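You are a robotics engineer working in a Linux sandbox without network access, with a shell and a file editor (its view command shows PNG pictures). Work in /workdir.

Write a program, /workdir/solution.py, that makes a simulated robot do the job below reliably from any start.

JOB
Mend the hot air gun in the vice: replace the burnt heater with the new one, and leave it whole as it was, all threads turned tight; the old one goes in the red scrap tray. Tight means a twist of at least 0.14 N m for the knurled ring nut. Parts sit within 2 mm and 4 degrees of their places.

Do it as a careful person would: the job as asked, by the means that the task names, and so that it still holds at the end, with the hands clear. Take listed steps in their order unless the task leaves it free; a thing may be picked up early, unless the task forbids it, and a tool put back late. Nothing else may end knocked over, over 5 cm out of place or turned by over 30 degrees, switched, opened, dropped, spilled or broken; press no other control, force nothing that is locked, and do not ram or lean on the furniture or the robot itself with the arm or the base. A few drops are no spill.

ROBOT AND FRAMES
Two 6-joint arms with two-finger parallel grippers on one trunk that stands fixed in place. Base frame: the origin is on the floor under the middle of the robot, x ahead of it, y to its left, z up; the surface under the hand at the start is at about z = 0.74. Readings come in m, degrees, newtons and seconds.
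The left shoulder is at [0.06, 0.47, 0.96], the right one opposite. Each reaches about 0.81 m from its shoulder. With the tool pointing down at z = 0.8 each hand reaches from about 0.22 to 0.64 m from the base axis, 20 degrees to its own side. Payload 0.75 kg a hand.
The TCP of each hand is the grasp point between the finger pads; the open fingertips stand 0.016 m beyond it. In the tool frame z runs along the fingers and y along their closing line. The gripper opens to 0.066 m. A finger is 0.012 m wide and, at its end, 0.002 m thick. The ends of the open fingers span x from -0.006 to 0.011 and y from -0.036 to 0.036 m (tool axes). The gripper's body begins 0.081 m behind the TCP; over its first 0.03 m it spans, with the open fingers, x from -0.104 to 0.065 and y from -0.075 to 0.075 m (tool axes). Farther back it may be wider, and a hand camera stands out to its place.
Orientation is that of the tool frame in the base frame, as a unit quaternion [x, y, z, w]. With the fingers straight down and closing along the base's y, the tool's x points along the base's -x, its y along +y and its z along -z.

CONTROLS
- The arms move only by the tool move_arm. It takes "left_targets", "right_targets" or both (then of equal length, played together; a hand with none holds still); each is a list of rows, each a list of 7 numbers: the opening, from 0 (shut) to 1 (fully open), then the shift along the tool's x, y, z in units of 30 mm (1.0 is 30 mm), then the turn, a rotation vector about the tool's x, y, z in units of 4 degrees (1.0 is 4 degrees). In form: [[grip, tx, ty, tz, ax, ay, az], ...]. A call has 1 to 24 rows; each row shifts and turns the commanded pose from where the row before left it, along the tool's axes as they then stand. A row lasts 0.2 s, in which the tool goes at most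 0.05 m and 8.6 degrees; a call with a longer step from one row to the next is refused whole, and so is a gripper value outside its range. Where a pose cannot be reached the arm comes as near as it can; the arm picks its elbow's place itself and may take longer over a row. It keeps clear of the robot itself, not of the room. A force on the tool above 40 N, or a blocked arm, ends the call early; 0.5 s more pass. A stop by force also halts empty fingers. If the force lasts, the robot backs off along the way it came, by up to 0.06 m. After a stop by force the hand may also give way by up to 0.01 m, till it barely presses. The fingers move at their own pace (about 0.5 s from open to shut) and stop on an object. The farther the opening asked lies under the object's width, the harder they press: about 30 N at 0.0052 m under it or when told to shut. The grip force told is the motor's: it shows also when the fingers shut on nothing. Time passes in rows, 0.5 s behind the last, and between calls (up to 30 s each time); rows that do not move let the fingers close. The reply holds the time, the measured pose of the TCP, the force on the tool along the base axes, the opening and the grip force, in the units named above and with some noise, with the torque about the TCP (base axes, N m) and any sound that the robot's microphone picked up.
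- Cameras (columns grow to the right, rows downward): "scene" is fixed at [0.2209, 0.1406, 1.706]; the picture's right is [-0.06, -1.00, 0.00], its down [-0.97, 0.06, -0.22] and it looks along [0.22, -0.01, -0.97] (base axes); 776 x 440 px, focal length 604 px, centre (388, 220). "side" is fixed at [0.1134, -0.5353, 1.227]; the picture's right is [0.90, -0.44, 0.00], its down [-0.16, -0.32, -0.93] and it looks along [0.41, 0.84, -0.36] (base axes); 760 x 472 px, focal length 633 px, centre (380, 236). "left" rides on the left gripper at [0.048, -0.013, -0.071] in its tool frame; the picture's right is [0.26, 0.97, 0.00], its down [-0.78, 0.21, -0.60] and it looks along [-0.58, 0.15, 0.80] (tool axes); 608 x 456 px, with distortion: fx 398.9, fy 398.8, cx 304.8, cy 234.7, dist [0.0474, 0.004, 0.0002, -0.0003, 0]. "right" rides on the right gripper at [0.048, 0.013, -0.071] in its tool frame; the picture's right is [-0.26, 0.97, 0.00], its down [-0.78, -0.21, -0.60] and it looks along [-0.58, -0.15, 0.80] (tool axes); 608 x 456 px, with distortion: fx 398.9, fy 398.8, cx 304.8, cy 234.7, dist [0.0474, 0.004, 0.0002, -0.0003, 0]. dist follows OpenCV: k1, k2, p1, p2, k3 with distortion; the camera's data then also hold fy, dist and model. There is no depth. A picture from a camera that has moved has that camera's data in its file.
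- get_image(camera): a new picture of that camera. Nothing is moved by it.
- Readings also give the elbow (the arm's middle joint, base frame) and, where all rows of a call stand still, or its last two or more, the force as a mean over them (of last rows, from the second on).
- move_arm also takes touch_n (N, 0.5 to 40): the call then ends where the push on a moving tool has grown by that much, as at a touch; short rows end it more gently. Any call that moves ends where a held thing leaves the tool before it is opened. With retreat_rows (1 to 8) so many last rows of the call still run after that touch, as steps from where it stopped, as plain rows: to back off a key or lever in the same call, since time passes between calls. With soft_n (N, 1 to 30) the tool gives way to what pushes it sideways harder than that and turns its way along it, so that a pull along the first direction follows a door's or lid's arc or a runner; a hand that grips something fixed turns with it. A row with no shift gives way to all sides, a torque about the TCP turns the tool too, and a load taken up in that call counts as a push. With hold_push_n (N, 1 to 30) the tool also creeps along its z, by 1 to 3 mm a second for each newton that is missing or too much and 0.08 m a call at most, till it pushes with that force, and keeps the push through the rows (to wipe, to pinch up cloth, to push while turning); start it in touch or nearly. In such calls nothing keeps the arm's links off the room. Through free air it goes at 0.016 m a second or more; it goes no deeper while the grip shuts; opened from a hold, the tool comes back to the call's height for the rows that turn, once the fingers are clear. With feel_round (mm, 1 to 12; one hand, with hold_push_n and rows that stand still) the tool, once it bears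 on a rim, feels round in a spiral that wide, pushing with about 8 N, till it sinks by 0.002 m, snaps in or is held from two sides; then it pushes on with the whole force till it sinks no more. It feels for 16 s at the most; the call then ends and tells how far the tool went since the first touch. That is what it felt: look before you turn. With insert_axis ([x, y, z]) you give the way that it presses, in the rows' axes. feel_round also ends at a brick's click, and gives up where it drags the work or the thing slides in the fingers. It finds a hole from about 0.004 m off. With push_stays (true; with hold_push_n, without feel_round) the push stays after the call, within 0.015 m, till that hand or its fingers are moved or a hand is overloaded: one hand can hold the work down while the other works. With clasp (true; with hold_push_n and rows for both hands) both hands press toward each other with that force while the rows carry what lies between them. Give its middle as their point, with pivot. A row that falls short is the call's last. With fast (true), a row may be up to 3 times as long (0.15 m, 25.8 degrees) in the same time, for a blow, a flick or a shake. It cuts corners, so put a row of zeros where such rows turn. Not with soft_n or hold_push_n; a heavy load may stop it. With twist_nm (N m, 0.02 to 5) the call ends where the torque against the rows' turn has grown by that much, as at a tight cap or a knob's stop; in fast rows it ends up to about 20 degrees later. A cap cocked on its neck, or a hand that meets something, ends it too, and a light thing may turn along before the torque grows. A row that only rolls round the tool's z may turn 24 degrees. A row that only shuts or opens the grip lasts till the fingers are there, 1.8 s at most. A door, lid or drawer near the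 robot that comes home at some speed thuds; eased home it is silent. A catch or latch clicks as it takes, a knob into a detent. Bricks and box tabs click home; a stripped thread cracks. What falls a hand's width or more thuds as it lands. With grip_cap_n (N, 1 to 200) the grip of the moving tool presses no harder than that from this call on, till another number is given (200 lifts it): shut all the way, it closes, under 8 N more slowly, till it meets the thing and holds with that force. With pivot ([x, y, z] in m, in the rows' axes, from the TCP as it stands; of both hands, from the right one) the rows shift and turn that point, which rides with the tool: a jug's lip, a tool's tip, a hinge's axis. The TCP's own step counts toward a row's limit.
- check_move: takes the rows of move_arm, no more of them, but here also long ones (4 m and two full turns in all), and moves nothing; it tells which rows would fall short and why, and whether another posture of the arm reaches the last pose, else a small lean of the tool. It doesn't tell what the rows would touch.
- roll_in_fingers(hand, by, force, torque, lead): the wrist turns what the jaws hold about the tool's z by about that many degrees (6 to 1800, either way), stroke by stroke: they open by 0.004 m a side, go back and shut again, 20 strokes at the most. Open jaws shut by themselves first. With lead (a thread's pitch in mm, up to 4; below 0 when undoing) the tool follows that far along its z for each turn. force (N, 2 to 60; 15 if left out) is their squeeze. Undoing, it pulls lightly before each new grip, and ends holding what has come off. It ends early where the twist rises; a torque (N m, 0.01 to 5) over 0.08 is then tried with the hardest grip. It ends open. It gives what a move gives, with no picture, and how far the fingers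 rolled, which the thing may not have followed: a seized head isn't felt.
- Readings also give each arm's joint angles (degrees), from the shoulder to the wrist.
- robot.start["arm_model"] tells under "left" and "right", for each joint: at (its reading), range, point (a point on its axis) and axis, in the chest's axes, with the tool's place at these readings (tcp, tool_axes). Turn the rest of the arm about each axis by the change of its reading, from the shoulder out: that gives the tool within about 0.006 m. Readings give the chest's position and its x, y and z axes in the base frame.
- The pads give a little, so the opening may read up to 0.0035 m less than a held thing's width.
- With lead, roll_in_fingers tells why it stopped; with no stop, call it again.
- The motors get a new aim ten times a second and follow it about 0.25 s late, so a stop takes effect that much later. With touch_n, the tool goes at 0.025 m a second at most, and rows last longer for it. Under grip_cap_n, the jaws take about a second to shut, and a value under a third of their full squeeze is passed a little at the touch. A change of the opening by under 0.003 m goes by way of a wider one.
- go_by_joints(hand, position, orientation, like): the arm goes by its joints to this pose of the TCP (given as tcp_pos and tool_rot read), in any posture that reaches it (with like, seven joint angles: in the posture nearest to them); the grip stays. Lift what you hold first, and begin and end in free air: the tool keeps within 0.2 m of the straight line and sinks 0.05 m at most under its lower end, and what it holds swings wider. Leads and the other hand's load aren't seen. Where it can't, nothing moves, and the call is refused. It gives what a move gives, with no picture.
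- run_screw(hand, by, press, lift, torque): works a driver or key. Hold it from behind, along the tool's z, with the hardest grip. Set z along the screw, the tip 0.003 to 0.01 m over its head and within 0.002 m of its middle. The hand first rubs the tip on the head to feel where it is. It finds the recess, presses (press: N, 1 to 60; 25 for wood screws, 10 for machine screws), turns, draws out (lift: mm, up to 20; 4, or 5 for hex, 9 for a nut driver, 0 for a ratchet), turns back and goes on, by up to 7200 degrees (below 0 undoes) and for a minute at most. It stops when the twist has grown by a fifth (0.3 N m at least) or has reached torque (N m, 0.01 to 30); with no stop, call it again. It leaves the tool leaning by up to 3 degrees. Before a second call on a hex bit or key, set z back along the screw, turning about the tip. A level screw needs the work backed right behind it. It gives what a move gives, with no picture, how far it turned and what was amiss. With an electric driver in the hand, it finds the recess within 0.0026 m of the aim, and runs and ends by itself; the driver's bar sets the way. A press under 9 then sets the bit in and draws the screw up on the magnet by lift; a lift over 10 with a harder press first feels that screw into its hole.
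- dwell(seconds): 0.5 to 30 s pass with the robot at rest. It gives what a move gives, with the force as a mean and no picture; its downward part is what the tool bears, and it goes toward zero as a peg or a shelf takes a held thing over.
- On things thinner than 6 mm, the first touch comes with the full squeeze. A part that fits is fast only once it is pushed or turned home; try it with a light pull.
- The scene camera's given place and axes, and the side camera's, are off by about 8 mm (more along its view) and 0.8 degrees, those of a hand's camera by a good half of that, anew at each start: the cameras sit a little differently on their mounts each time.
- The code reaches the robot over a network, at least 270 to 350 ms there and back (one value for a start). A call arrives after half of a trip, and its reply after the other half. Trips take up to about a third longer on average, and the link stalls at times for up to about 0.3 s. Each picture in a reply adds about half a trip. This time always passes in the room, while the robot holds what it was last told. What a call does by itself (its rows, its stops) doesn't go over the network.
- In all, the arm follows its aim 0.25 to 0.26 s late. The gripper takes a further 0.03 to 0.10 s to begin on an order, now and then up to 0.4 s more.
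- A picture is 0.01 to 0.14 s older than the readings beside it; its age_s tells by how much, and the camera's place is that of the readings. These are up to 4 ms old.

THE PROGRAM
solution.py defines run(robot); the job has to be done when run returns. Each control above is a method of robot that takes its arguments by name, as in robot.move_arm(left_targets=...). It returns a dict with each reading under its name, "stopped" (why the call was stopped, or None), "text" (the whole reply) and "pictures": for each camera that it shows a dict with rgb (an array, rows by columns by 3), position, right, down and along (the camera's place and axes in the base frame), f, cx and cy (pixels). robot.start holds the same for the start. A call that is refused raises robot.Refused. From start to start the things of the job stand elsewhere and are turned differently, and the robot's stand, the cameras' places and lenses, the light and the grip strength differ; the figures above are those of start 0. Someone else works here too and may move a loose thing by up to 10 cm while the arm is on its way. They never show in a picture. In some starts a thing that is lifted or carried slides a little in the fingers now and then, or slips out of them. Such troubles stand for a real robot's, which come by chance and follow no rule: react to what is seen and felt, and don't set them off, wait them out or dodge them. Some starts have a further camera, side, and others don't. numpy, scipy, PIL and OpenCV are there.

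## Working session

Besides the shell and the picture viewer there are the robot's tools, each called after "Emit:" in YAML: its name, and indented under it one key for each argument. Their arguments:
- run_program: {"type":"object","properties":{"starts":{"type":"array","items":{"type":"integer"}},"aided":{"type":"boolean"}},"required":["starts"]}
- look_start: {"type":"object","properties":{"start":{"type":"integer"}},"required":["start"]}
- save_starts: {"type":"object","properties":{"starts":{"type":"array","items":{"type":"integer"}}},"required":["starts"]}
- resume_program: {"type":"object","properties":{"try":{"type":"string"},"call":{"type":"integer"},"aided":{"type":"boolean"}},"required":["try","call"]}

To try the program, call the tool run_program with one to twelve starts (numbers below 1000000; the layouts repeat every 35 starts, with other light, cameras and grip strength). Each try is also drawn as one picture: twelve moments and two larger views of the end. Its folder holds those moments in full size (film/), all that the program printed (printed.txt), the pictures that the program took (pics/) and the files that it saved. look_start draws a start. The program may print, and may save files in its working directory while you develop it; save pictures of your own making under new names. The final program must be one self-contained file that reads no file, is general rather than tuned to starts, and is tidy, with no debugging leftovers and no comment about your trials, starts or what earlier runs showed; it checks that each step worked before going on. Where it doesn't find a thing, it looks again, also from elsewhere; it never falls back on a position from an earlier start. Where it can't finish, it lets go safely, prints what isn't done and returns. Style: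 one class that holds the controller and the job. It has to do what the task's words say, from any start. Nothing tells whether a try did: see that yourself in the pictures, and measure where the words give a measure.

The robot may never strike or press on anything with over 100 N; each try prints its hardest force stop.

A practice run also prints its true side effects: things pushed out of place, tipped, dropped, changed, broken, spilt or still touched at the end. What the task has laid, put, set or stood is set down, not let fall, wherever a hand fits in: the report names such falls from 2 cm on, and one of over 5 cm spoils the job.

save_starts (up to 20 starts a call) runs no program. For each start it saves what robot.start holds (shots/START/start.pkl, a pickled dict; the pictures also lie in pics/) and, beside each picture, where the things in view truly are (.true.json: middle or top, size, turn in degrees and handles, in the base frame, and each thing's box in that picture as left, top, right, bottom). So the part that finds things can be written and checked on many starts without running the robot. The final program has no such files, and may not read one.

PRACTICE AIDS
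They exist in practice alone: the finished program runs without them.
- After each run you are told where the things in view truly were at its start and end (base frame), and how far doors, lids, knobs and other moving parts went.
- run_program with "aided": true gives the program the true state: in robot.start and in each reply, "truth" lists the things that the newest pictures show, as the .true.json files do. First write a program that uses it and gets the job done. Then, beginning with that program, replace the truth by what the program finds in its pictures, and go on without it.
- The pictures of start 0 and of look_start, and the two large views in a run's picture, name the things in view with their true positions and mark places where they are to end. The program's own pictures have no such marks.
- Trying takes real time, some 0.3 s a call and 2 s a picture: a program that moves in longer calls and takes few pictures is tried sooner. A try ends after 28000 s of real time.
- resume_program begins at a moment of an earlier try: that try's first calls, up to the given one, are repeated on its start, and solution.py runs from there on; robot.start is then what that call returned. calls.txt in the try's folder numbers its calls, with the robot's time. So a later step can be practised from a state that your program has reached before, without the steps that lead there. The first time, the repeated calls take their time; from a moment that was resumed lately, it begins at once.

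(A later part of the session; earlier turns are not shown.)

```bash
cd /workdir; cat src/10_math.py src/20_mesh.py src/30_models.py
```

```text
"""Replaces the heater of a hot air gun that stands in a vice, with the left hand and its camera."""
import re
from itertools import product
from types import SimpleNamespace as Record

import cv2
import numpy as np
from scipy.spatial.transform import Rotation

MM, DEG = 1e-3, np.pi / 180
TABLE = 0.74
UP = np.array([0.0, 0.0, 1.0])


# ---------------------------------------------------------------- poses

def pose(position=(0, 0, 0), rotation=None):
    T = np.eye(4)
    T[:3, 3] = position
    if rotation is not None:
        T[:3, :3] = rotation
    return T


def spin(vector):
    return cv2.Rodrigues(np.asarray(vector, float))[0]


def unspin(R):
    return Rotation.from_matrix(R).as_rotvec()


def turn(axis, degrees):
    return spin(np.eye(3)["xyz".index(axis)] * degrees * DEG)


def step(v):
    """Pose from a shift and a rotation vector."""
    return pose(v[:3], spin(v[3:6]))


def unstep(T):
    return np.r_[T[:3, 3], unspin(T[:3, :3])]


def inv(T):
    return pose(-T[:3, :3].T @ T[:3, 3], T[:3, :3].T)


def apply(T, points):
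    return np.asarray(points) @ T[:3, :3].T + T[:3, 3]


def unit(v):
    return v / np.maximum(np.linalg.norm(v, axis=-1, keepdims=True), 1e-12)


def moved(T, shift):
    return pose(T[:3, 3] + shift, T[:3, :3])


def wrap(degrees, period=360):
    return (degrees + period / 2) % period - period / 2


def bearing(v):
    return np.arctan2(v[1], v[0]) / DEG


def lies(T):
    return T[2, 2] < 0.8


def aligning(a, b):
    """The least rotation that takes direction a to direction b."""
    axis = np.cross(a, b)
    return spin(unit(axis) * np.arctan2(np.linalg.norm(axis), a @ b))


def facing(heading, tilt=0):
    """Tool axes with the fingers down, then swung by tilt toward the heading; the camera trails."""
    return turn("z", heading) @ turn("y", -tilt) @ np.diag([-1.0, 1.0, -1.0])


# ---------------------------------------------------------------- arm geometry

def make_arm(start, side):
    model, used = start["arm_model"][side], [0, 1, 3, 4, 5, 6]
    chest = pose(start["chest position"], np.array(start["chest axes"]).T)
    tool = pose(model["tcp"], Rotation.from_matrix(np.array(model["tool_axes"]).T).as_matrix())
    return Record(side=side, used=used, zero=np.radians(model["at"])[used], limits=np.radians(model["range"])[used],
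                  axes=unit(np.array(model["axis"])[used] @ chest[:3, :3].T),
                  points=apply(chest, np.array(model["point"])[used]), tool=chest @ tool)


def forward(arm, q):
    """The tool's pose at joint angles q, and its rates for each joint."""
    T, axes, points = np.eye(4), [], []
    for axis, point, angle in zip(arm.axes, arm.points, q - arm.zero):
        axes.append(T[:3, :3] @ axis)
        points.append(apply(T, point))
        R = spin(axis * angle)
        T = T @ pose(point - R @ point, R)
    T = T @ arm.tool
    return T, np.c_[np.cross(axes, T[:3, 3] - np.array(points)), axes].T


def backward(arm, target, q):
    """Joint angles near q that reach the target, or None."""
    for _ in range(25):
        T, rates = forward(arm, q)
        error = np.r_[target[:3, 3] - T[:3, 3], unspin(target[:3, :3] @ T[:3, :3].T)]
        if abs(error).max() < 1e-5:
            return q
        change = np.linalg.solve(rates.T @ rates + 1e-6 * np.eye(6), rates.T @ error)
        q = q + change / max(1, abs(change[:5]).max() / 0.4)
    return None
# ---------------------------------------------------------------- shapes

def loft(rings, marks=(), hide=(), solid=True):
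    """Mesh through convex rings (mm). Rings in marks always show, those in hide never."""
    rings = np.asarray(rings, float) / 1000
    m, k = rings.shape[:2]
    nxt = np.roll(rings, -1, 1)
    side = unit(np.cross(nxt[1:] - rings[:-1], rings[1:] - nxt[:-1]))
    cap = unit(np.cross(rings[0], nxt[0]).sum(0))
    normals = np.concatenate([np.tile(-cap, (1, k, 1)), side, np.tile(cap, (1, k, 1))])
    n1 = np.concatenate([normals[:-1], np.roll(side, 1, 1)]).reshape(-1, 3)
    n2 = np.concatenate([normals[1:], side]).reshape(-1, 3)
    ring = np.repeat(np.r_[np.arange(m), np.full(m - 1, -1)], k)
    convex = np.r_[(np.cross(normals[:-1], normals[1:]) * (nxt - rings)).sum(-1).ravel() < 1e-9,
                   np.ones((m - 1) * k, bool)]
    sharp = ((n1 * n2).sum(1) < 0.5) & convex | np.isin(ring, marks)
    keep = ~np.isin(ring, hide)
    blocks = []
    for i in range(m - 1 if solid else 0):
        lo, hi = rings[i, 0] @ cap, rings[i + 1, 0] @ cap
        if hi - lo > 1e-3:
            n = side[i, ::max(1, k // 20)]
            d = (n * rings[i, ::max(1, k // 20)]).sum(1)
            blocks.append(np.r_[np.c_[n, d - 4e-4], [[*cap, hi], [*-cap, -lo]]])
    return Record(a=np.concatenate([rings, rings[:-1]]).reshape(-1, 3)[keep],
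                  b=np.concatenate([nxt, rings[1:]]).reshape(-1, 3)[keep],
                  n1=n1[keep], n2=n2[keep], sharp=sharp[keep], blocks=blocks)


def lathe(profile, at=(0, 0, 0), rotation=np.eye(3), sides=40, **options):
    """Turned part from (radius, height) pairs in mm."""
    t = np.arange(sides) * 2 * np.pi / sides
    rings = [np.c_[r * np.cos(t), r * np.sin(t), np.full(sides, z)] for r, z in profile]
    return loft(np.array(rings) @ rotation.T + at, **options)


def slab(x, y, z, radius, **options):
    """Block over the given ranges in mm, its upright edges rounded."""
    outline = []
    for i, (cx, cy) in enumerate([(x[1] - radius, y[1] - radius), (x[0] + radius, y[1] - radius),
                                  (x[0] + radius, y[0] + radius), (x[1] - radius, y[0] + radius)]):
        t = (i + np.linspace(0, 1, 5 if radius > 0.5 else 2)) * np.pi / 2
        outline += list(np.c_[cx + radius * np.cos(t), cy + radius * np.sin(t)])
    return loft([np.c_[outline, np.full(len(outline), h)] for h in z], **options)


def join(*meshes):
    fields = {key: np.concatenate([getattr(m, key) for m in meshes]) for key in ("a", "b", "n1", "n2", "sharp")}
    return Record(blocks=[block for m in meshes for block in m.blocks], **fields)
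def vice_shape():
    across = turn("x", 90)
    screws = [lathe([(4.2, 11.39), (4.2, 11.4), (1.8, 12.1)], (x, y, 0), sides=16, marks=(1, 2), hide=(0,), solid=False)
              for x in (-26, 26) for y in (-50, 50)]
    jaws = [slab((-22, 22), y, (9.6, 55.4), 3, hide=(0,)) for y in ((18.7, 36.5), (-36.5, -18.7))]
    return join(slab((-38, 38), (-62, 62), (0, 9.6), 8), *screws, *jaws,
                lathe([(10.8, 60.3), (10.8, 67.9)], (0, 0, 36), across, sides=24),
                lathe([(3.8, 36.5), (3.8, 60.3)], (0, 0, 36), across, sides=24, hide=(0, 1)),
                lathe([(15.2, 18), (16.8, 93), (18.1, 96), (18.1, 96.8), (13.8, 96.81), (13.8, 105.5)],
                      hide=(0, 1, 4, 5)),
                lathe([(13.8, 105.5), (13.8, 111), (11.65, 111.01)], hide=(0,), marks=(2,), solid=False),
                slab((-7.5, 7.5), (-8.5, 8.5), (105.9, 106), 3, hide=(0,)),
                slab((-3.2, 3.2), (-6.2, 6.2), (105.9, 106), 0.05, hide=(0,)))


def heater_shape():
    studs = [lathe([(1.28, 66.59), (1.28, 66.6)], (4 * np.sin(a), 4 * np.cos(a), 0), sides=10, hide=(0,), solid=False)
             for a in np.arange(6) * np.pi / 3]
    wires = [lathe([(8.6, z), (8.6, z + 1.4)], marks=(0, 1), solid=False, hide=(-1,)) for z in (24.1, 39.1, 54.1)]
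    return join(slab((-2.6, 2.6), (-5.6, 5.6), (0, 8.3), 0.05, hide=(1,)), *studs, *wires,
                lathe([(9, 8.3), (9, 16.9), (8.55, 16.91), (8.55, 62.7), (7.55, 62.71), (7.55, 65.6), (6.5, 66.5)],
                      marks=(1, 5, 6), hide=(2, 4)))


def stand_shape():
    return join(slab((-85, 85), (-25, 25), (0, 5.7), 6),
                *[slab((x - 13, x + 13), (-15, 15), (5.7, 16.6), 3, marks=(0,)) for x in (0, 60)],
                slab((56.8, 63.2), (-6.2, 6.2), (16.5, 16.6), 0.05, hide=(0,)),
                lathe([(8, 5.7), (8, 25)], (-60, 0, 0), sides=24))


def tray_shape():
    walls = [slab(x, y, (0, 28), 0.05, hide=(-1, 0, 1)) for x, y in (
        ((-50, -47), (-60, 60)), ((47, 50), (-60, 60)), ((-45, 45), (-65, -62)), ((-45, 45), (62, 65)))]
    return join(slab((-50, 50), (-65, 65), (0, 28), 8, solid=False), slab((-50, 50), (-65, 65), (0, 4), 8, hide=(0, 1)), *walls)


def finger_shape(side, sections):
    """A finger from (z, x from, x to, y at each of these on the inner face, y outside) sections."""
    rings = np.array([[(x1, side * y1, z), (x1, side * out, z), (x0, side * out, z), (x0, side * y0, z)]
                      for z, x0, x1, y0, y1, out in sections], float)
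    mesh = loft(rings if side > 0 else rings[:, ::-1], hide=(0,))
    mesh.sharp[:] = False
    return mesh


SHAPES = {
    "vice": vice_shape(), "stand": stand_shape(), "tray": tray_shape(), "old": heater_shape(), "new": heater_shape(),
    "nut": lathe([(17.9, 0), (17.9, 14.3), (11.55, 14.31)], marks=(2,)),
    "tube": lathe([(13.5, 2), (13.5, 3.5), (11.1, 3.51), (11.1, 63.6), (4.7, 75.6), (4.7, 86), (3.8, 86.01)],
                  marks=(6,), hide=(2, 4)),
    **{name: finger_shape(side, [(-14, -11.3, 15.1, 2.8, 0, 14.6), (16, -1, 9, 0, 0, 1.8)])
       for name, side in (("finger a", -1), ("finger b", 1))}}
FINGER_SHADOWS = {
    name: finger_shape(side, [(-62, -30, 34, 7, 7, 38), (-28, -18.5, 20, 2.3, 2.3, 23), (17.5, -2.5, 10.5, -1.2, -1.2, 3.3)])
    for name, side in (("finger a", -1), ("finger b", 1))}


def grid(xs, ys, z):
    return [(x, y, z) for x in xs for y in ys]


def along(*heights):
    return [(0, 0, z) for z in heights]


def all_round(tilt=0, height=0, middle=0):
    return [pose((0, 0, height * MM), turn("z", yaw) @ turn("y", tilt)) @ pose((0, 0, -middle * MM))
            for yaw in range(0, 360, 10)]


# The ways in which each thing can rest on the table; the tube may lean in its nut.
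STANCES = {**dict.fromkeys(("vice", "stand", "tray"), all_round()),
           **dict.fromkeys(("old", "new"), all_round(90, 11, 33)),
           "tube": [np.eye(4)] + all_round(11)[::3] + all_round(96, 15, 40)}

# Points on and around a thing (mm), and a test of the two colours seen there.
COLOURS = {
    "vice": (grid((-31, 31), (-40, -20, 0, 20, 40), 10), grid((-50, 50), (-40, -20, 0, 20, 40), 0),
             lambda on, around: 0.25 < on.sum() / around.sum() < 0.85),
    "stand": (grid((-40, -25, 25, 40), (-15, 0, 15), 6), grid((-60, -30, 0, 30, 60), (-35, 35), 0),
              lambda on, around: on.sum() > 1.1 * around.sum()),
    "tray": (grid((-25, 0, 25), (-40, 0, 40), 4), grid((-65, 65), (-40, 0, 40), 0),
             lambda on, around: on[0] / on[1] > 1.4 * around[0] / around[1]),
    "tube": (along(5, 8), along(*range(30, 70, 5)), lambda nut, tube: nut.sum() < tube.sum()),
    "old": (along(30, 35, 45, 50), along(11, 14), lambda body, base: body.sum() < 0.65 * base.sum()),
    "new": (along(30, 35, 45, 50), along(11, 14), lambda body, base: body.sum() > 0.65 * base.sum())}

# Balls (x, y, z, radius in mm) that cover each thing, and boxes that cover the gripper above its fingers.
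# The great ball stands for the leaflet that leans back behind the vice.
BALLS = {name: np.array(balls) * MM for name, balls in {
    "vice": [(0, 0, 60, 20), (0, 0, 80, 20), (0, 0, 97, 19), (0, -28, 35, 30), (0, 28, 35, 30), (0, -62, 36, 14),
             (2058, 0, -560, 2000)],
    "tray": [(*point, 12) for point in grid((-46, 46), range(-60, 61, 20), 17) + grid((-23, 0, 23), (-61, 61), 17)],
    "stand": [(*point, 10) for point in grid((-6, 6, 54, 66), (-8, 8), 9) + [(-60, 0, 17)]],
    "tube": [(0, 0, z, 13) for z in range(8, 66, 14)] + [(0, 0, 80, 7)],
    "nut": [(x, y, 7, 11) for x, y, _ in grid((-7, 7), (-7, 7), 0)],
    **dict.fromkeys(("old", "new"), [(0, 0, z, 10) for z in range(8, 60, 10)])}.items()}
GRIPPER = MM * np.array([((-45, -45, -220), (42, 45, -140)), ((-110, -45, -140), (42, 45, -111)),
                         ((-104, -75, -111), (65, 75, -81)), ((32, -30, -90), (64, 4, -55))])
```

```bash
cd /workdir; cat src/40_vision.py src/50_class.py src/60_estimate.py
```

```text
# ---------------------------------------------------------------- pictures

def make_view(picture, camera=None):
    rgb = picture["rgb"].astype(np.float32)
    smooth = cv2.GaussianBlur(rgb, (0, 0), 0.9)
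    grey = smooth.mean(2)
    gain = 100 / np.percentile(grey, 80)
    red, green, blue = np.moveaxis(smooth, 2, 0)
    tones = (gain * np.dstack([grey, 1.2 * (red - blue), 1.8 * (green - (red + blue) / 2)])).astype(np.float32)
    tones[..., 1:] = cv2.GaussianBlur(tones[..., 1:], (0, 0), 0.7)
    axes = np.c_[picture["right"], picture["down"], picture["along"]]
    return Record(camera=camera, rgb=smooth, tones=tones, maps=edge_maps(tones), size=np.array(grey.shape[::-1]),
                  told=pose(picture["position"], Rotation.from_matrix(axes).as_matrix()),
                  f=np.array([picture["f"], picture.get("fy", picture["f"])]),
                  c=np.array([picture["cx"], picture["cy"]]), k=np.array(picture.get("dist", [0, 0]))[:2])


def project(view, points):
    """Pixels of points given in the camera's frame."""
    xy = points[..., :2] / np.maximum(points[..., 2:], 1e-3)
    r2 = np.minimum((xy ** 2).sum(-1, keepdims=True), 4)
    return xy * (1 + view.k[0] * r2 + view.k[1] * r2 ** 2) * view.f + view.c


def rays(view, pixels):
    bent = (np.asarray(pixels, float) - view.c) / view.f
    xy = bent
    for _ in range(4):
        r2 = (xy ** 2).sum(-1, keepdims=True)
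        xy = bent / (1 + view.k[0] * r2 + view.k[1] * r2 ** 2)
    return np.concatenate([xy, np.ones_like(xy[..., :1])], -1)


def hidden(points, scene):
    """Which points (camera frame) lie behind a block of the (mesh, pose) pairs."""
    out = np.zeros(len(points), bool)
    reach = 1 - 8e-4 / np.linalg.norm(points, axis=1)
    for mesh, T in scene:
        eye = inv(T)[:3, 3]
        lines = points @ T[:3, :3]
        for block in mesh.blocks:
            rate = lines @ block[:, :3].T
            t = (block[:, 3] - block[:, :3] @ eye) / np.where(abs(rate) < 1e-12, 1e-12, rate)
            enter = np.where(rate < 0, t, 0).max(1)
            leave = np.where(rate >= 0, t, np.inf).min(1)
            out |= (enter < leave) & (enter < reach)
    return out


def edge_points(view, mesh, T, scene, spacing=4.0):
    """Visible edge points of a mesh at T (camera frame), with their edges' directions."""
    to_eye = inv(T)[:3, 3] - mesh.a
    front1, front2 = (mesh.n1 * to_eye).sum(1) > 0, (mesh.n2 * to_eye).sum(1) > 0
    outline = front1 != front2
    a, b = apply(T, mesh.a), apply(T, mesh.b)
    index = np.flatnonzero((outline | front1 & mesh.sharp) & (a[:, 2] > 0.01) & (b[:, 2] > 0.01))
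    length = np.minimum(np.linalg.norm(project(view, a[index]) - project(view, b[index]), axis=1), 900)
    ends = np.cumsum(length)
    marks = np.arange(spacing / 2, ends[-1] if len(ends) else 0, spacing)
    j = np.searchsorted(ends, marks)
    edge, share = index[j], (1 - (ends[j] - marks) / length[j])[:, None]
    points = a[edge] + share * (b[edge] - a[edge])
    pixels = project(view, points)
    ok = ((pixels > 4) & (pixels < view.size - 5)).all(1)
    ok[ok] = ~hidden(points[ok], scene)
    edge, share = edge[ok], share[ok]
    return Record(at=mesh.a[edge] + share * (mesh.b[edge] - mesh.a[edge]), edge=edge, share=share,
                  along=unit(mesh.b[edge] - mesh.a[edge]), outline=outline[edge])


def edge_normals(view, marks, T):
    points = apply(T, marks.at)
    pixels = project(view, points)
    tangent = unit(project(view, points + 1e-4 * marks.along @ T[:3, :3].T) - pixels)
    return pixels, tangent[:, ::-1] * [1, -1]


def edge_offers(view, pixels, normals, reach, count=4):
    """The strongest steps in tone along each normal: their offsets and how clear they are."""
    offsets = np.arange(-reach - 2, reach + 3)
    profile = 0
    for side in (-1.3, 0, 1.3):
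        grid = (pixels + side * normals[:, ::-1] * [1, -1])[:, None] + offsets[:, None] * normals[:, None]
        profile = profile + cv2.remap(view.tones, grid.astype(np.float32), None, cv2.INTER_LINEAR,
                                      borderMode=cv2.BORDER_REPLICATE) / 3
    slope = np.linalg.norm(profile[:, 2:] - profile[:, :-2], axis=2) / 2
    low, mid, high = slope[:, :-2], slope[:, 1:-1], slope[:, 2:]
    where = offsets[2:-2] + 0.5 * (high - low) / np.maximum(2 * mid - low - high, 1e-6)
    level = mid / (0.012 * profile[:, 2:-2, 0] + 0.9)
    clear = np.where((mid > low) & (mid >= high), level ** 3 / (1 + level ** 3) * (1 + 0.15 * np.log1p(level)), 0)
    best = np.argsort(-clear, axis=1)[:, :count]
    return np.take_along_axis(where, best, 1).clip(-99, 99), np.take_along_axis(clear, best, 1)


def choose_edges(where, clear, width):
    """Soft choice among the offers: an offset and a weight for each point."""
    weight = clear * np.exp(-0.5 * (where / width) ** 2)
    total = weight.sum(1)
    return (weight * where).sum(1) / (total + 1e-9), total / (total + 0.25)


def edge_rates(view, marks, T, normals):
    """Pixels along the normals for each unit of a step of the body in its own frame."""
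    points = apply(T, marks.at)
    pixels = project(view, points)
    g = np.stack([((project(view, points + 1e-5 * T[:3, i]) - pixels) * normals).sum(1) / 1e-5 for i in range(3)], 1)
    return np.c_[g, np.cross(marks.at, g)]


def edge_maps(tones):
    """For eight directions, how near each pixel lies to a clear edge that faces that way."""
    gx, gy = (cv2.Sobel(tones, cv2.CV_32F, *order, ksize=3) / 8 for order in ((1, 0), (0, 1)))
    xx, xy, yy = (gx * gx).sum(2), (gx * gy).sum(2), (gy * gy).sum(2)
    level = np.sqrt(xx + yy) / (0.02 * tones[..., 0] + 1.5)
    clear = level ** 3 / (1 + level ** 3)
    facing = np.arctan2(2 * xy, xx - yy)
    maps = []
    for i in range(8):
        m = clear * np.maximum(np.cos(facing - i * np.pi / 4), 0) ** 4
        maps.append(cv2.GaussianBlur(cv2.dilate(m.astype(np.float32), np.ones((3, 3))), (0, 0), 2.0)[::2, ::2])
    maps = np.array(maps)
    return maps - 0.7 * maps.mean(0)


def best_shifts(maps, pixels, normals, reach, count):
    """The shifts in the picture that lay the points best on edges, with their scores."""
    r = int(reach // 2)
    padded = np.pad(maps, ((0, 0), (r, r), (r, r)))
    bins = np.round(np.arctan2(normals[:, 1], normals[:, 0]) * 8 / np.pi).astype(int) % 8
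    score = np.zeros((2 * r + 1, 2 * r + 1), np.float32)
    for (x, y), b in zip(np.round(pixels / 2).astype(int), bins):
        score += padded[b, y:y + 2 * r + 1, x:x + 2 * r + 1]
    ys, xs = np.nonzero(score == cv2.dilate(score, np.ones((7, 7))))
    order = np.argsort(-score[ys, xs])[:count]
    return [(2.0 * np.array([xs[i] - r, ys[i] - r]), score[ys[i], xs[i]] / len(pixels)) for i in order]


def likely_starts(view, pixels, normals, rates, farthest):
    """Changes that bring the points near edges; rates holds their pixels for a standard deviation of each unknown."""
    sway = rates.mean(0)
    spread = sway @ sway.T + 0.5 * np.eye(2)
    shifting = np.linalg.solve(spread, sway).T
    reach = np.clip(3.5 * np.sqrt(np.linalg.eigvalsh(spread)[1]), 4, farthest)
    count = 1 + min(int(reach / 8), 4)
    starts = [shifting @ shift for shift, _ in best_shifts(view.maps, pixels, normals, reach, count)]
    # Where the outline may also be much distorted, sample the chief ways of that.
    still = np.eye(len(shifting)) - shifting @ sway
    _, sizes, ways = np.linalg.svd(np.einsum("ni,nik->nk", normals, rates @ still), full_matrices=False)
    samples = int(min((sizes ** 2).mean() * len(sizes) / len(pixels) * 4, 60)) * (count > 2)
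    offers = []
    for warp in np.random.default_rng(0).normal(0, 1.3, (samples, len(ways[:4]))) @ ways[:4] @ still.T:
        shift, score = best_shifts(view.maps, np.clip(pixels + rates @ warp, 0, view.size - 2), normals, reach, 1)[0]
        offers.append((score, warp + shifting @ shift))
    return starts + [start for _, start in sorted(offers, key=lambda offer: -offer[0])[:3]]
# ---------------------------------------------------------------- the job

SLOTS = ["joints", "hand", "left", "scene", "vice", "tray", "stand", "tube", "nut", "old", "new", "finger a", "finger b"]
TITLES = {"vice": "vice", "tray": "scrap tray", "stand": "heater stand", "tube": "heater tube",
          "old": "burnt heater", "new": "new heater"}

WORK_AREA = ((0.22, 0.64), (-0.22, 0.52))
MOUNT = np.array([0.0481, -0.0128, -0.0709])
PAD, FINGERTIP = np.array([0.002, 0, 0.002]), np.array([(-0.001, 0, 0.016), (0.009, 0, 0.016)])
FRICTION = np.radians([[0.17, 3.9, 0.45, 0.25, 0.45, 0.2], [0.17, 0.5, 0.55, 0.25, 0.25, 0.2]])
CREEP = 0.8 * MM
CLEAR, SHARP = 0.5, 0.69

# Heights over the table, and sizes, in metres.
HEATER_SEAT, TUBE_SEAT, NUT_SEAT, NUT_FREE, STAND_SEAT = 0.099, 0.108, 0.1025, 0.1072, 0.0086
NUT_HEIGHT, PITCH = 0.0143, 0.0015
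THREAD = 360 * (NUT_FREE - NUT_SEAT) / PITCH
SEATS = {"tube": {"vice": TUBE_SEAT}, "old": {"vice": HEATER_SEAT}, "new": {"vice": HEATER_SEAT, "stand": STAND_SEAT}}
GRIP_HEIGHT = {"tube": 0.048, "old": 0.052, "new": 0.052}
WIDTH = {"tube": 0.021, "old": 0.0163, "new": 0.0163}
LYING_PLAY = 0.006
TIGHT = 0.38
DITHERS = [(0, 0, 0), (0, 0, 0), (0.8, 0, 0), (-0.8, 0, 0), (0, 0.8, 0), (0, -0.8, 0),
           (0, 0, 6), (0, 0, -6), (0, 0, 12), (0, 0, -12)]


class HeaterSwap:
    """Controller and job. All poses live in one tree with a common covariance that pictures correct."""

    def __init__(self, robot):
        self.robot = robot
        self.state = robot.start
        self.arms = {side: make_arm(robot.start, side) for side in ("left", "right")}
        self.aims = {side: arm.tool for side, arm in self.arms.items()}
        self.opening, self.trim = 1.0, np.zeros(3)
        self.q = self.last_seen_from = self.joints()
        self.held = self.lost = self.spot = self.first_scene = None
        self.thread, self.undone = "stuck", 0
        self.surveyed = self.scrapped = self.snapped = False

        tool, eye = self.arms["left"].tool, make_view(robot.start["pictures"]["left"]).told
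        self.mount = pose(MOUNT, tool[:3, :3].T @ eye[:3, :3])
        self.bias = eye[:3, 3] - apply(tool, MOUNT)
        self.things, self.offsets = {}, np.zeros(6)
        self.doubt = np.zeros((6 * len(SLOTS),) * 2)
        self.define("hand", "joints", np.eye(4), 1.5, 0.2)
        self.define("left", "hand", self.mount, (4, 4, 7), 0.5)
        self.define("scene", None, make_view(robot.start["pictures"]["scene"]).told, (6, 6, 12), 0.7)
        # Each joint may be off by degrees, but together they leave the TCP within millimetres over the table.
        rates = forward(self.arms["left"], self.solve(pose((0.45, 0.15, 0.85), facing(-40))))[1][:3] / (7 * MM)
        self.doubt[:6, :6] = np.linalg.inv(np.diag(np.radians([2, 2, 2, 4, 4, 4]) ** -2) + rates.T @ rates)
    # ------------------------------------------------------------ knowing where things are

    @staticmethod
    def slot(name):
        return slice(6 * SLOTS.index(name), 6 * SLOTS.index(name) + 6)

    def define(self, name, parent, T, millimetres, degrees):
        """Sets a thing's pose in its parent's frame and, along its own axes, how unsure that is."""
        self.things[name] = Record(parent=parent, pose=T)
        self.doubt[self.slot(name)] = self.doubt[:, self.slot(name)] = 0
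        self.loosen(name, millimetres, degrees)

    def loosen(self, name, millimetres, degrees, frame=np.eye(4)):
        """Adds doubt about a thing's pose, along and about the axes of a frame on it."""
        R = frame[:3, :3]
        spread = np.block([[R, np.cross(frame[:3, 3], R.T).T], [0 * R, R]])
        spread *= np.r_[np.ones(3) * millimetres * MM, np.ones(3) * degrees * DEG]
        self.doubt[self.slot(name), self.slot(name)] += spread @ spread.T

    def family(self, name):
        """The thing and all that sits on it."""
        return [name] + [member for child, thing in self.things.items() if thing.parent == name and child in BALLS
                         for member in self.family(child)]

    def root(self, name):
        parent = self.things[name].parent
        return name if parent is None else self.root(parent)

    def on_gun(self, name):
        return name in self.things and self.things[name].parent == "vice"

    def where(self, name, change=None):
        """True pose in the base frame, if need be after a change of all estimates."""
        if name is None:
            return np.eye(4)
        if name == "joints":
            return forward(self.arms["left"], self.q + self.offsets + (0 if change is None else change[:6]))[0]
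        thing = self.things[name]
        T = thing.pose if change is None else thing.pose @ step(change[self.slot(name)])
        return self.where(thing.parent, change) @ T

    def accept(self, fit):
        for name, thing in self.things.items():
            thing.pose = thing.pose @ step(fit.change[self.slot(name)])
        self.offsets = self.offsets + fit.change[:6]
        self.doubt = fit.doubt

    def in_view(self, view, name, change=None):
        return inv(self.where(view.camera, change)) @ self.where(name, change)

    def outlines(self, view, names, change=None, spacing=4.0):
        """The edge points that each named thing should show."""
        solid = {name: SHAPES[name] for name in self.things if name in SHAPES and name not in FINGER_SHADOWS}
        if view.camera == "left" and not FINGER_SHADOWS.keys() & names:
            solid.update(FINGER_SHADOWS)
        scene = [(shape, self.in_view(view, name, change)) for name, shape in solid.items()]
        marks = {name: edge_points(view, SHAPES[name], self.in_view(view, name, change), scene, spacing)
                 for name in names}
        return {name: points for name, points in marks.items() if len(points.at) >= 5}

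    def fit(self, view, names, farthest=130):
        """The change of all poses that best lays the named things on the picture's edges, with its score."""
        marks = self.outlines(view, names, spacing=5.0)
        if sum(len(points.at) for points in marks.values()) < 15:
            return Record(score=0.0, scores={})
        values, vectors = np.linalg.eigh(self.doubt)
        root = vectors[:, values > 1e-12] * np.sqrt(values[values > 1e-12])
        poses = {name: self.in_view(view, name) for name in names}
        gains = {name: np.array([unstep(inv(T) @ self.in_view(view, name, 1e-3 * column)) for column in root.T]).T / 1e-3
                 for name, T in poses.items()}
        pixels, normals = map(np.concatenate, zip(*(edge_normals(view, marks[name], poses[name]) for name in marks)))
        rates = np.stack([np.concatenate([edge_rates(view, marks[name], poses[name], way) @ gains[name] for name in marks])
                          for way in np.eye(2)], 1)
        starts = likely_starts(view, pixels, normals, rates, farthest)
        return max((self.refine(view, names, root, gains, start) for start in starts), key=lambda fit: fit.score)

    def refine(self, view, names, root, gains, start):
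        """Draws the outlines onto nearby edges, ever more narrowly; start counts in standard deviations."""
        u = start
        for i, width in enumerate((5, 4, 3, 2.2, 1.6, 1.2, 1, 1, 1)):
            if i in (0, 3, 7):
                marks = self.outlines(view, names, root @ u)
            normal, pull, weights = np.eye(len(u)), -u, {}
            for name, points in marks.items():
                T = self.in_view(view, name, root @ u)
                pixels, normals = edge_normals(view, points, T)
                offsets, weights[name] = choose_edges(*edge_offers(view, pixels, normals, int(2.5 * width + 1)), width)
                rates = edge_rates(view, points, T, normals) @ gains[name]
                weighted = rates.T * weights[name] / (2 * (1 + width) ** 2)
                normal, pull = normal + weighted @ rates, pull + weighted @ offsets
            u = u + np.linalg.solve(normal, pull)
        every = np.concatenate([np.zeros(8), *weights.values()])
        return Record(change=root @ u, doubt=root @ np.linalg.solve(normal, root.T), strain=u @ u,
                      score=every.mean() - 0.002 * u @ u, count=len(every) - 8,
                      scores={name: w.sum() / (len(w) + 4) for name, w in weights.items()})

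    def at_height(self, view, pixel, height):
        """The point that a pixel shows, if it lies so high over the table."""
        eye = self.where(view.camera)
        ray = eye[:3, :3] @ rays(view, pixel)
        return eye[:3, 3] + ray * (TABLE + height - eye[2, 3]) / ray[2]

    def candidates(self, view, name, area):
        """Poses on the table at which a thing's outline matches the picture, best first."""
        eye = self.where(view.camera)
        shape = join(SHAPES["tube"], SHAPES["nut"]) if name == "tube" else SHAPES[name]
        tile = 0.12 * (eye[2, 3] - TABLE)
        xs, ys = (np.linspace(low + tile / 2, high - tile / 2, int((high - low) / tile) + 1) for low, high in area)
        found = []
        for x, y, stance in product(xs, ys, STANCES[name]):
            T = inv(eye) @ moved(stance, (x, y, TABLE))
            origin = project(view, T[:3, 3])
            if not ((origin > 0) & (origin < view.size)).all():
                continue
            marks = edge_points(view, shape, T, [(shape, T)], 5.0)
            if len(marks.at) < 15:
                continue
            reach = 0.7 * tile * view.f[0] / T[2, 3]
            for shift, score in best_shifts(view.maps, *edge_normals(view, marks, T), reach, 2):
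                found.append((score, pose(self.at_height(view, origin + shift, stance[2, 3]), stance[:3, :3])))
        chosen = []
        for _, T in sorted(found, key=lambda entry: -entry[0]):
            ends = [apply(T, along(0, 0.06)) - apply(other, along(0, 0.06)) for other in chosen]
            if len(chosen) < 10 and all(np.linalg.norm(apart, axis=1).max() > 0.015 for apart in ends):
                chosen.append(T)
        return chosen
```

```bash
cd /workdir; cat src/61_see.py src/70_move.py src/71_plan.py src/80_find.py
```

```text
    def picture(self, camera="left"):
        reply = self.robot.get_image(camera=camera)
        self.listen(reply)
        view = make_view(reply["pictures"][camera], camera)
        if camera == "left":
            self.q = self.joints(T=moved(view.told, -self.bias) @ inv(self.mount))
            way = np.linalg.norm((self.q - self.last_seen_from) * [1, 1, 1, 1, 1, 0.1])
            self.doubt[:6, :6] += np.diag(min(0.025 + 0.3 * way, 0.5) * np.radians([1, 1, 1, 3, 3, 3])) ** 2
            self.last_seen_from = self.q
            for name, side in (("finger a", -1), ("finger b", 1)):
                self.define(name, "hand", pose([0, side * self.gap() / 2, 0]), 0.15, 0.05)
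        return view

    def see(self, view, *names):
        """Corrects the poses if the picture shows the named things about where they are expected."""
        fit = self.fit(view, names)
        if fit.score >= CLEAR:
            self.accept(fit)
        return fit.score >= CLEAR

    def slips(self, view):
        """The poses that best suit the picture, of those that the held thing takes by sliding and swivelling."""
        T, options = self.things[self.held].pose, []
        eye = inv(self.things["left"].pose)
        for slide, swivel in product(range(-15 if self.grips() else -54, 7, 3), range(-15, 16, 3)):
            slipped = pose(PAD, turn("y", swivel)) @ pose(-PAD) @ T @ pose((0, 0, slide * MM))
            shape, seen = SHAPES[self.held], eye @ slipped
            marks = edge_points(view, shape, seen, [(shape, seen)])
            if len(marks.at) > 15:
                options.append((best_shifts(view.maps, *edge_normals(view, marks, seen), 10, 1)[0][1], slipped))
        return [slipped for _, slipped in sorted(options, key=lambda option: -option[0])[:5]]

    def follow(self, view, name):
        """Like see, for a thing with all on it that may have slid in the fingers or been pushed along the table."""
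        twist = np.sqrt(self.doubt[self.slot(name), self.slot(name)][5, 5]) / DEG
        if name == self.held == "new" and twist < 3:
            self.loosen(name, 0, (0, 0, 1.5))
        names, thing, doubt = self.family(name), self.things[name], self.doubt.copy()
        start, others = thing.pose, []
        options = [(self.fit(view, names), start, 0.03)]
        if name == self.held:
            self.loosen(name, (2, 0.2, 2), (0.5, 3, 0.5), inv(start) @ pose(PAD))
            self.loosen(name, 0, (0, 0, 8))
            others = [start] + (self.slips(view) if options[0][0].score < SHARP else [])
        elif name != "vice":
            self.loosen(name, (10, 10, 0), (0, 0, 8), pose(rotation=start[:3, :3].T))
            others = [start]
        for thing.pose in others:
            options.append((self.fit(view, names), thing.pose, 0 if thing.pose is start else -0.01))
        best, chosen, _ = max(options, key=lambda option: option[0].score + option[2])
        thing.pose, self.doubt = chosen if best.score >= CLEAR else start, doubt
        if best.score >= CLEAR:
            self.accept(best)
        return best.score >= CLEAR

    def find_twist(self, view, name, twists):
        """Tells by which of these angles a nearly symmetric thing is turned about its axis."""
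        thing, options = self.things[name], []
        for thing.pose in [thing.pose @ pose(rotation=turn("z", twist)) for twist in twists]:
            options.append((self.fit(view, [name]).score, thing.pose))
        thing.pose = max(options, key=lambda option: option[0])[1]
        self.see(view, name)

    def colour(self, view, name, points, change=None):
        """Median colour at points (mm) of a thing."""
        pixels = project(view, apply(self.in_view(view, name, change), np.array(points) * MM))
        x, y = np.clip(np.round(pixels), 0, view.size - 1).astype(int).T
        return np.median(view.rgb[y, x], 0) + 1

    def suppose(self, name, parent, T):
        """Sets a rough pose for a thing in a seat or on the table."""
        leans = 4 if name == "tube" else 0.1
        spreads = ((1, 1, 4), 2) if parent else ((30, 30, 5), (8, 8, 6)) if lies(T) else ((30, 30, 0.3), (leans, leans, 6))
        self.define(name, parent, T, 0, (0, 0, 20 * lies(T)))
        self.loosen(name, *spreads, pose((0, 0, 0.035 * lies(T)), T[:3, :3].T))
        if name == "tube":
            self.define("nut", "tube", np.eye(4), (0.7, 0.7, 6 if lies(T) else 1.5), 1 if parent else 6)

    def search(self, view, name, area):
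        """Looks for a thing in its seats and all over an area of the table, and sets its pose if it shows."""
        things, doubt, best = dict(self.things), self.doubt.copy(), Record(score=0.6 if name in SEATS else CLEAR, things=None)
        inside, around, suits = COLOURS[name]
        places = [(parent, pose((0, 0, height))) for parent, height in SEATS.get(name, {}).items()]
        for parent, T in places + [(None, T) for T in self.candidates(view, name, area)]:
            self.suppose(name, parent, T)
            fit = self.fit(view, self.family(name), farthest=4 if parent is None else 40)
            if fit.score > best.score and fit.count > 50:
                if parent or suits(*(self.colour(view, name, points, fit.change) for points in (inside, around))):
                    best, best.things = fit, dict(self.things)
        self.things, self.doubt = best.things or things, doubt
        if best.things:
            self.accept(best)
        return best.things is not None

    def changes(self, view, near):
        """Places in the work area at which the scene differs from its first picture, the nearest first."""
        differs = np.linalg.norm(view.tones - self.first_scene, axis=2) > 11
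        patches = cv2.morphologyEx(differs.astype(np.uint8), cv2.MORPH_OPEN, np.ones((5, 5)))
        spots = [self.at_height(view, pixel, 0.015) for pixel in cv2.connectedComponentsWithStats(patches)[3][1:]]
        inside = [spot for spot in spots if all(low < at < high for at, (low, high) in zip(spot, WORK_AREA))]
        return sorted(inside, key=lambda spot: np.linalg.norm(spot - near))[:4]
    # ------------------------------------------------------------ moving

    def reading(self, side="left"):
        return pose(self.state[f"{side}_tcp_pos"], Rotation.from_quat(self.state[f"{side}_tool_rot"]).as_matrix())

    def joints(self, side="left", T=None):
        arm = self.arms[side]
        coarse = np.radians(self.state[f"{side}_joint angles"])[arm.used]
        fine = backward(arm, self.reading(side) if T is None else T, coarse)
        return coarse if fine is None else fine

    def gap(self):
        return self.state["left_finger_gap"]

    def grips(self):
        """Whether the fingers are as far apart as the held thing is thick."""
        return self.gap() > WIDTH[self.held] - 0.005

    def listen(self, reply):
        """The heater snaps as it goes home and pops as it comes loose."""
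        for line in reply["text"].splitlines():
            for sound in re.findall("snap|pop", line) if line.startswith("heard") else ():
                self.snapped = sound == "snap" and self.scrapped

    def solve(self, target, side="left"):
        """Joint angles for a pose with the elbow up and the wrist bent down, or None."""
        arm = self.arms[side]
        outward = bearing(target[:3, 3] - arm.points[0])
        q = backward(arm, target, np.radians([-outward, 25, 80, 0, 70, bearing(target[:3, 1]) - 90 - outward]))
        return None if q is None else np.r_[q[:5], wrap(q[5], 2 * np.pi)]

    def posture(self, T, bend=5):
        """Joint readings at which the hand truly is at T, with elbow and wrist bent at least so much, or None."""
        q, limits = self.solve(T @ inv(self.things["hand"].pose)), self.arms["left"].limits
        if q is None:
            return None
        q = q - self.offsets
        inside = (q > limits[:, 0] + bend / 8 * DEG) & (q < limits[:, 1] - bend / 8 * DEG)
        return q if inside.all() and min(q[2], q[4]) > bend * DEG else None

    def need_posture(self, T):
        q = self.posture(T)
        if q is None:
            raise RuntimeError("a pose is out of reach")
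        return q

    def lead(self, q, way):
        """How far the aim must run ahead of each joint to drag it that way (-1 to 1) against friction."""
        arm = self.arms["left"]
        back, ahead = FRICTION.copy()
        back[1] *= np.linalg.norm((forward(arm, q)[0][:3, 3] - arm.points[0])[:2])
        return way * np.where(way < 0, back, ahead)

    def play(self, path, side="left", **options):
        """Sends aims, one or more rows each. Returns False at a stop on twist; any other stop is an error."""
        rows, opening = [], self.opening if side == "left" else 1.0
        for T in path:
            change = unstep(inv(self.aims[side]) @ T)
            most = 23 if abs(change[:5]).max() < 1e-7 else 8
            n = int(max(np.linalg.norm(change[:3]) / 0.045, np.linalg.norm(change[3:]) / DEG / most)) + 1
            rows += [[opening, *(spin(-change[3:] * i / n) @ change[:3] / n / 0.03), *(change[3:] / n / DEG / 4)]
                     for i in range(n)]
            self.aims[side] = T
        for i in range(0, len(rows), 24):
            gap = self.gap()
            try:
                self.state = self.robot.move_arm(**{f"{side}_targets": np.array(rows[i:i + 24]).tolist()}, **options)
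            except self.robot.Refused as refusal:
                self.state = {**self.state, "stopped": f"blocked: {refusal}", "text": ""}
            self.q = self.joints()
            self.listen(self.state)
            if self.state["stopped"]:
                self.aims[side] = self.reading(side)
                if "twist_nm" in options and not re.search("force|blocked|left the tool", self.state["stopped"]):
                    return False
                raise RuntimeError(self.state["stopped"])
            if self.held and self.gap() < gap - 0.004:
                raise RuntimeError(f"the {TITLES[self.held]} has slipped")
        return True

    def drive(self, last, pace=0.03, side="left"):
        """Moves along a straight line to these joint readings, by pace metres a row and slower at the end."""
        arm, first = self.arms[side], self.q if side == "left" else self.joints(side)
        start, target = forward(arm, first)[0][:3, 3], forward(arm, last)[0]
        shift, line = target[:3, 3] - start, []
        for share in np.linspace(0, 1, 21):
            q = first + share * (last - first)
            straight = backward(arm, pose(start + share * shift, forward(arm, q)[0][:3, :3]), q)
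            line.append(q if straight is None else straight)
        changes = np.diff(line, axis=0)
        lengths = np.maximum(np.linalg.norm(shift) / 20 / pace, abs(changes).max(1) / (7 * DEG)) + 1e-6
        left = np.cumsum(np.r_[0, 0.3, 0.6, np.ones(int(lengths.sum()))])
        marks = np.interp(lengths.sum() - left[left < lengths.sum()][::-1], np.r_[0, np.cumsum(lengths)], np.arange(21))
        path = []
        for mark in marks:
            i = min(int(mark), 19)
            q = line[i] + (mark - i) * changes[i]
            lead = self.lead(q, np.clip(20 * changes[i] / (0.15 * DEG), -1, 1)) if side == "left" else 0
            if not path:
                path.append(forward(arm, first + 0.8 * lead)[0])
            path.append(forward(arm, q + lead)[0])
        self.trim = np.zeros(3)
        self.play(path + path[-1:] * 2 + [target], side)
        if pace >= 0.01:
            # Rows are relative, so their sum drifts; in free air the hand itself shows where the aim lies.
            rest, most = unstep(inv(target) @ self.reading(side)), np.repeat([3 * MM, 0.7 * DEG], 3)
            self.aims[side] = target @ step(0.3 * np.clip(rest, -most, most))

    def load(self):
        """How far the aim lies below the hand."""
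        return forward(self.arms["left"], self.q)[0][2, 3] - self.aims["left"][2, 3]

    def loaded(self, q, depth):
        """An aim so far below the posture q that bears on shoulder and elbow alone, and so leaves the wrist straight."""
        arm, share = self.arms["left"], np.array([0, 1, 0.5 * (depth > 0), 0, 0, 0])
        return forward(arm, q - share * depth / (forward(arm, q)[1][2] @ share))[0]

    def nudge(self, T, sink=0.0, most=0.008):
        """Lets the hand creep sideways toward T, led too gently for its joints to break loose, and sink a bit."""
        arm, start = self.arms["left"], self.aims["left"]
        q, here = self.need_posture(T), forward(arm, self.q)[0][:3, 3]
        target = forward(arm, q)[0]
        off = (target[:3, 3] - here) * [1, 1, 0]
        self.trim = np.clip(self.trim + 0.2 * np.clip(off, -1.5 * MM, 1.5 * MM), -2 * MM, 2 * MM)
        aim = moved(target, np.clip(2 * off, -CREEP, CREEP) + self.trim)
        aim[2, 3] = here[2] - max(sink, -2 * MM)
        near = backward(arm, aim, q)
        depth = np.clip(self.load() + sink, -0.025, most) - max(sink, -2 * MM)
        change = unstep(inv(start) @ self.loaded(q if near is None else near, depth))
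        self.play([start @ step(change * min(k / 5, 1)) for k in range(1, 11)])

    def go(self, T, tolerance=None, pace=0.03):
        """Takes the hand to a true pose; with a tolerance, that closely from side to side."""
        for _ in range(6 if tolerance else 1):
            hand = self.where("hand")
            off = T[:3, 3] - hand[:3, 3]
            if not tolerance or np.linalg.norm(unstep(inv(hand) @ T) * np.repeat([1, 0.1], 3)) > 3.5 * MM:
                self.drive(self.need_posture(T), pace)
            elif np.linalg.norm(off * [1, 1, 0.4]) > tolerance:
                self.nudge(T, -0.7 * off[2])
            else:
                break

    def set_gap(self, metres, **options):
        self.opening = min(metres / 0.066, 1.0)
        self.play([self.aims["left"]], **options)
    def carried(self, name):
        return self.held is not None and name in self.family(self.held)

    def obstacles(self, spare=()):
        return np.vstack([(0, 0, 0, 0)] + [np.c_[apply(self.where(name), balls[:, :3]), balls[:, 3]]
                                           for name, balls in BALLS.items()
                                           if name in self.things and name not in spare and not self.carried(name)])

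    def clearance(self, poses, spare=()):
        """Least room between the hand with its load, at any of these poses, and the table or a thing."""
        balls, half = self.obstacles(spare), self.gap() / 2
        boxes = np.r_[GRIPPER, [((-0.025, -half - 0.035, -0.081), (0.03, half + 0.035, -0.03)),
                                ((-0.012, -half - 0.012, -0.03), (0.015, half + 0.012, -0.005)),
                                ((-0.004, -half - 0.005, -0.005), (0.011, half + 0.005, 0.016))]]
        load = [(apply(inv(self.where("hand")) @ self.where(name), own[:, :3]), own[:, 3])
                for name, own in BALLS.items() if name in self.things and self.carried(name)]
        room = 1.0
        for T in poses:
            centres = apply(inv(T), balls[:, :3])[:, None]
            outside = np.linalg.norm(centres - np.clip(centres, boxes[:, 0], boxes[:, 1]), axis=2)
            lowest = T[2, 3] + (boxes[:-2] * T[2, :3]).min(1).sum(1)
            room = min(room, (outside - balls[:, 3:]).min(), lowest.min() - TABLE)
            for points, radii in load:
                room = min(room, (np.linalg.norm(centres - points, axis=2) - radii - balls[:, 3:]).min())
        return room

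    def outward(self, point):
        return bearing(point - self.arms["left"].points[0])

    def reachable(self, T, bend=20):
        return self.posture(T, bend) is not None

    def drawn_in(self, T):
        """The pose, shifted toward the shoulder as far as it takes to reach it."""
        inward = -turn("z", self.outward(T[:3, 3]))[:, 0]
        tried = (moved(T, inward * distance) for distance in np.arange(0, 0.3, 0.01))
        return next((near for near in tried if self.reachable(near, 15)), T)

    def sweep(self, stops):
        """Poses that the hand passes on its way through these."""
        arm, poses = self.arms["left"], []
        a, first = self.where("hand")[:3, 3], self.q
        for b, last in ((stop[:3, 3], self.need_posture(stop)) for stop in stops):
            poses += [pose(a + share * (b - a), forward(arm, first + share * (last - first) + self.offsets)[0][:3, :3])
                      for share in np.linspace(0.1, 1, 16)]
            a, first = b, last
        return poses

    def travel(self, T):
        """Goes to a pose in free air, over whatever stands between."""
        here = self.where("hand")
        wanted = min(0.02, 0.8 * self.clearance([here, T]))
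        swings = self.held and here[:3, 2] @ T[:3, 2] < 0.5
        best, best_room = [T], -1.0
        for level in np.r_[TABLE + 0.09 if swings else 0, max(here[2, 3], T[2, 3]) + np.arange(0, 0.2, 0.02)]:
            stops = [self.drawn_in(moved(end, UP * (level - end[2, 3]))) for end in (here, T) if level > end[2, 3]] + [T]
            if all(self.reachable(stop, 5) for stop in stops) and (room := self.clearance(self.sweep(stops))) > best_room:
                best, best_room = stops, room
            if best_room >= wanted:
                break
        for stop in best:
            self.go(stop)

    def awkwardness(self, poses, spare=()):
        """A cost for poses with a stretched elbow, a straight wrist or little room; infinite if one cannot be taken."""
        postures = [self.posture(T, 10) for T in poses]
        if any(q is None for q in postures):
            return np.inf
        elbow, wrist = np.min(postures, 0)[[2, 4]] / DEG
        room = self.clearance(poses, spare) / MM
        return 0.6 * max(50 - elbow, 0) + 0.6 * max(25 - wrist, 0) + 2 * max(14 - room, 0) if room > 3 else np.inf
    # ------------------------------------------------------------ finding the things

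    def vantage(self, point, distance, swing=0):
        """A clear hand pose from which its camera sees the point between the fingers, from that far or more."""
        R = facing(self.outward(point) + np.clip(wrap(swing), -160, 160))
        for farther in np.arange(0, 0.2, 0.02):
            eye = apply(self.mount, (distance + farther) * unit(np.array([0.05, -0.1, 1])))
            T = self.drawn_in(pose(point - R @ eye, R))
            if self.clearance([T]) > 0.02:
                break
        return T

    def overview(self):
        self.travel(pose((0.3, 0.47, 1.0), facing(0)))
        return self.picture("scene")

    def look_at(self, point, distance, swing=0):
        self.travel(self.vantage(point, distance, swing))
        return self.picture()

    def outlooks(self, name, near):
        """Pictures to search, each with its area: about a place, where the scene has changed, and all over."""
        def about(spot, reach):
            return [(at - reach, at + reach) for at in spot[:2]]

        if near is not None:
            near = np.array([*near[:2], TABLE + 0.04])
            yield self.look_at(near, 0.3), about(near, 0.06)
        scene = self.overview()
        if name not in SEATS:
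            yield scene, WORK_AREA
        for swing, spot in product((0, 70, -70), () if near is None else self.changes(scene, near)):
            yield self.look_at(spot, 0.22, swing), about(spot, 0.025)
        for y in (0.15, -0.03, 0.33):
            yield self.look_at(np.array([0.44, y, TABLE]), 0.42), WORK_AREA

    def discover(self, name, near=None):
        for view, area in self.outlooks(name, near):
            if self.surveyed:
                self.follow(view, "vice")
            if self.search(view, name, area):
                return
        raise RuntimeError(f"the {TITLES[name]} was not found")

    def locate(self, name):
        """Looks from near by at a thing, a lying one from its foot end, and around for it if it is not there."""
        for _ in range(3):
            T = self.where(self.root(name))
            point = self.where(name)[:3, 3] + 0.03 * T[:3, 2]
            view = self.look_at(point, *((0.15, bearing(T[:3, 2]) - self.outward(point)) if lies(T) else (0.22, 0)))
            if self.follow(view, self.root(name)):
                if name == "new" and lies(T):
                    self.loosen(name, 0, (0, 0, 10))
                    self.find_twist(view, name, range(0, 180, 15))
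                return
            self.discover(self.root(name), point)
        raise RuntimeError(f"the {TITLES[name]} was not found")

    def confirm(self, name):
        """Takes a new look at a thing, with what it stands on."""
        if not any(self.follow(self.picture(), self.root(name)) for _ in range(2)):
            raise RuntimeError(f"the {TITLES[name]} is not where it was")

    def survey(self):
        """Finds the things, and learns from them and the fingers how the hand and its camera truly stand."""
        self.drive(self.solve(pose((0.27, -0.35, 1.05), facing(0)), "right"), side="right")
        scene = self.overview()
        self.first_scene = scene.tones
        for name in ("vice", "stand", "tray"):
            if not self.search(scene, name, WORK_AREA):
                self.discover(name)
        self.define("tube", "vice", pose((0, 0, TUBE_SEAT)), 0.4, 0.3)
        self.define("nut", "vice", pose((0, 0, NUT_SEAT)), (0.3, 0.3, 0.7), 0.3)
        self.define("new", "stand", pose((0, 0, STAND_SEAT)), 0.4, (0.5, 0.5, 2))
        self.travel(self.vantage(apply(self.where("vice"), (0, 0, 0.05)), 0.3))
        for gap in (0.014, 0.035, 0.066):
            self.set_gap(gap)
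            self.see(self.picture(), "finger a", "finger b")
        for distance, enough in ((0.3, 0.66), (0.33, 0.64), (0.25, 0.6), (0.38, 0.55)):
            fit = self.fit(self.look_at(apply(self.where("vice"), (0, 0, 0.05)), distance), self.family("vice"))
            if fit.score > enough:
                self.accept(fit)
                break
            if fit.score > 0.4:
                self.accept(Record(change=fit.change, doubt=self.doubt))
        view = self.look_at(apply(self.where("vice"), (0, 0, 0.07)), 0.18)
        self.surveyed = self.see(view, *self.family("vice"))
        self.find_twist(view, "vice", (0, 180))
```

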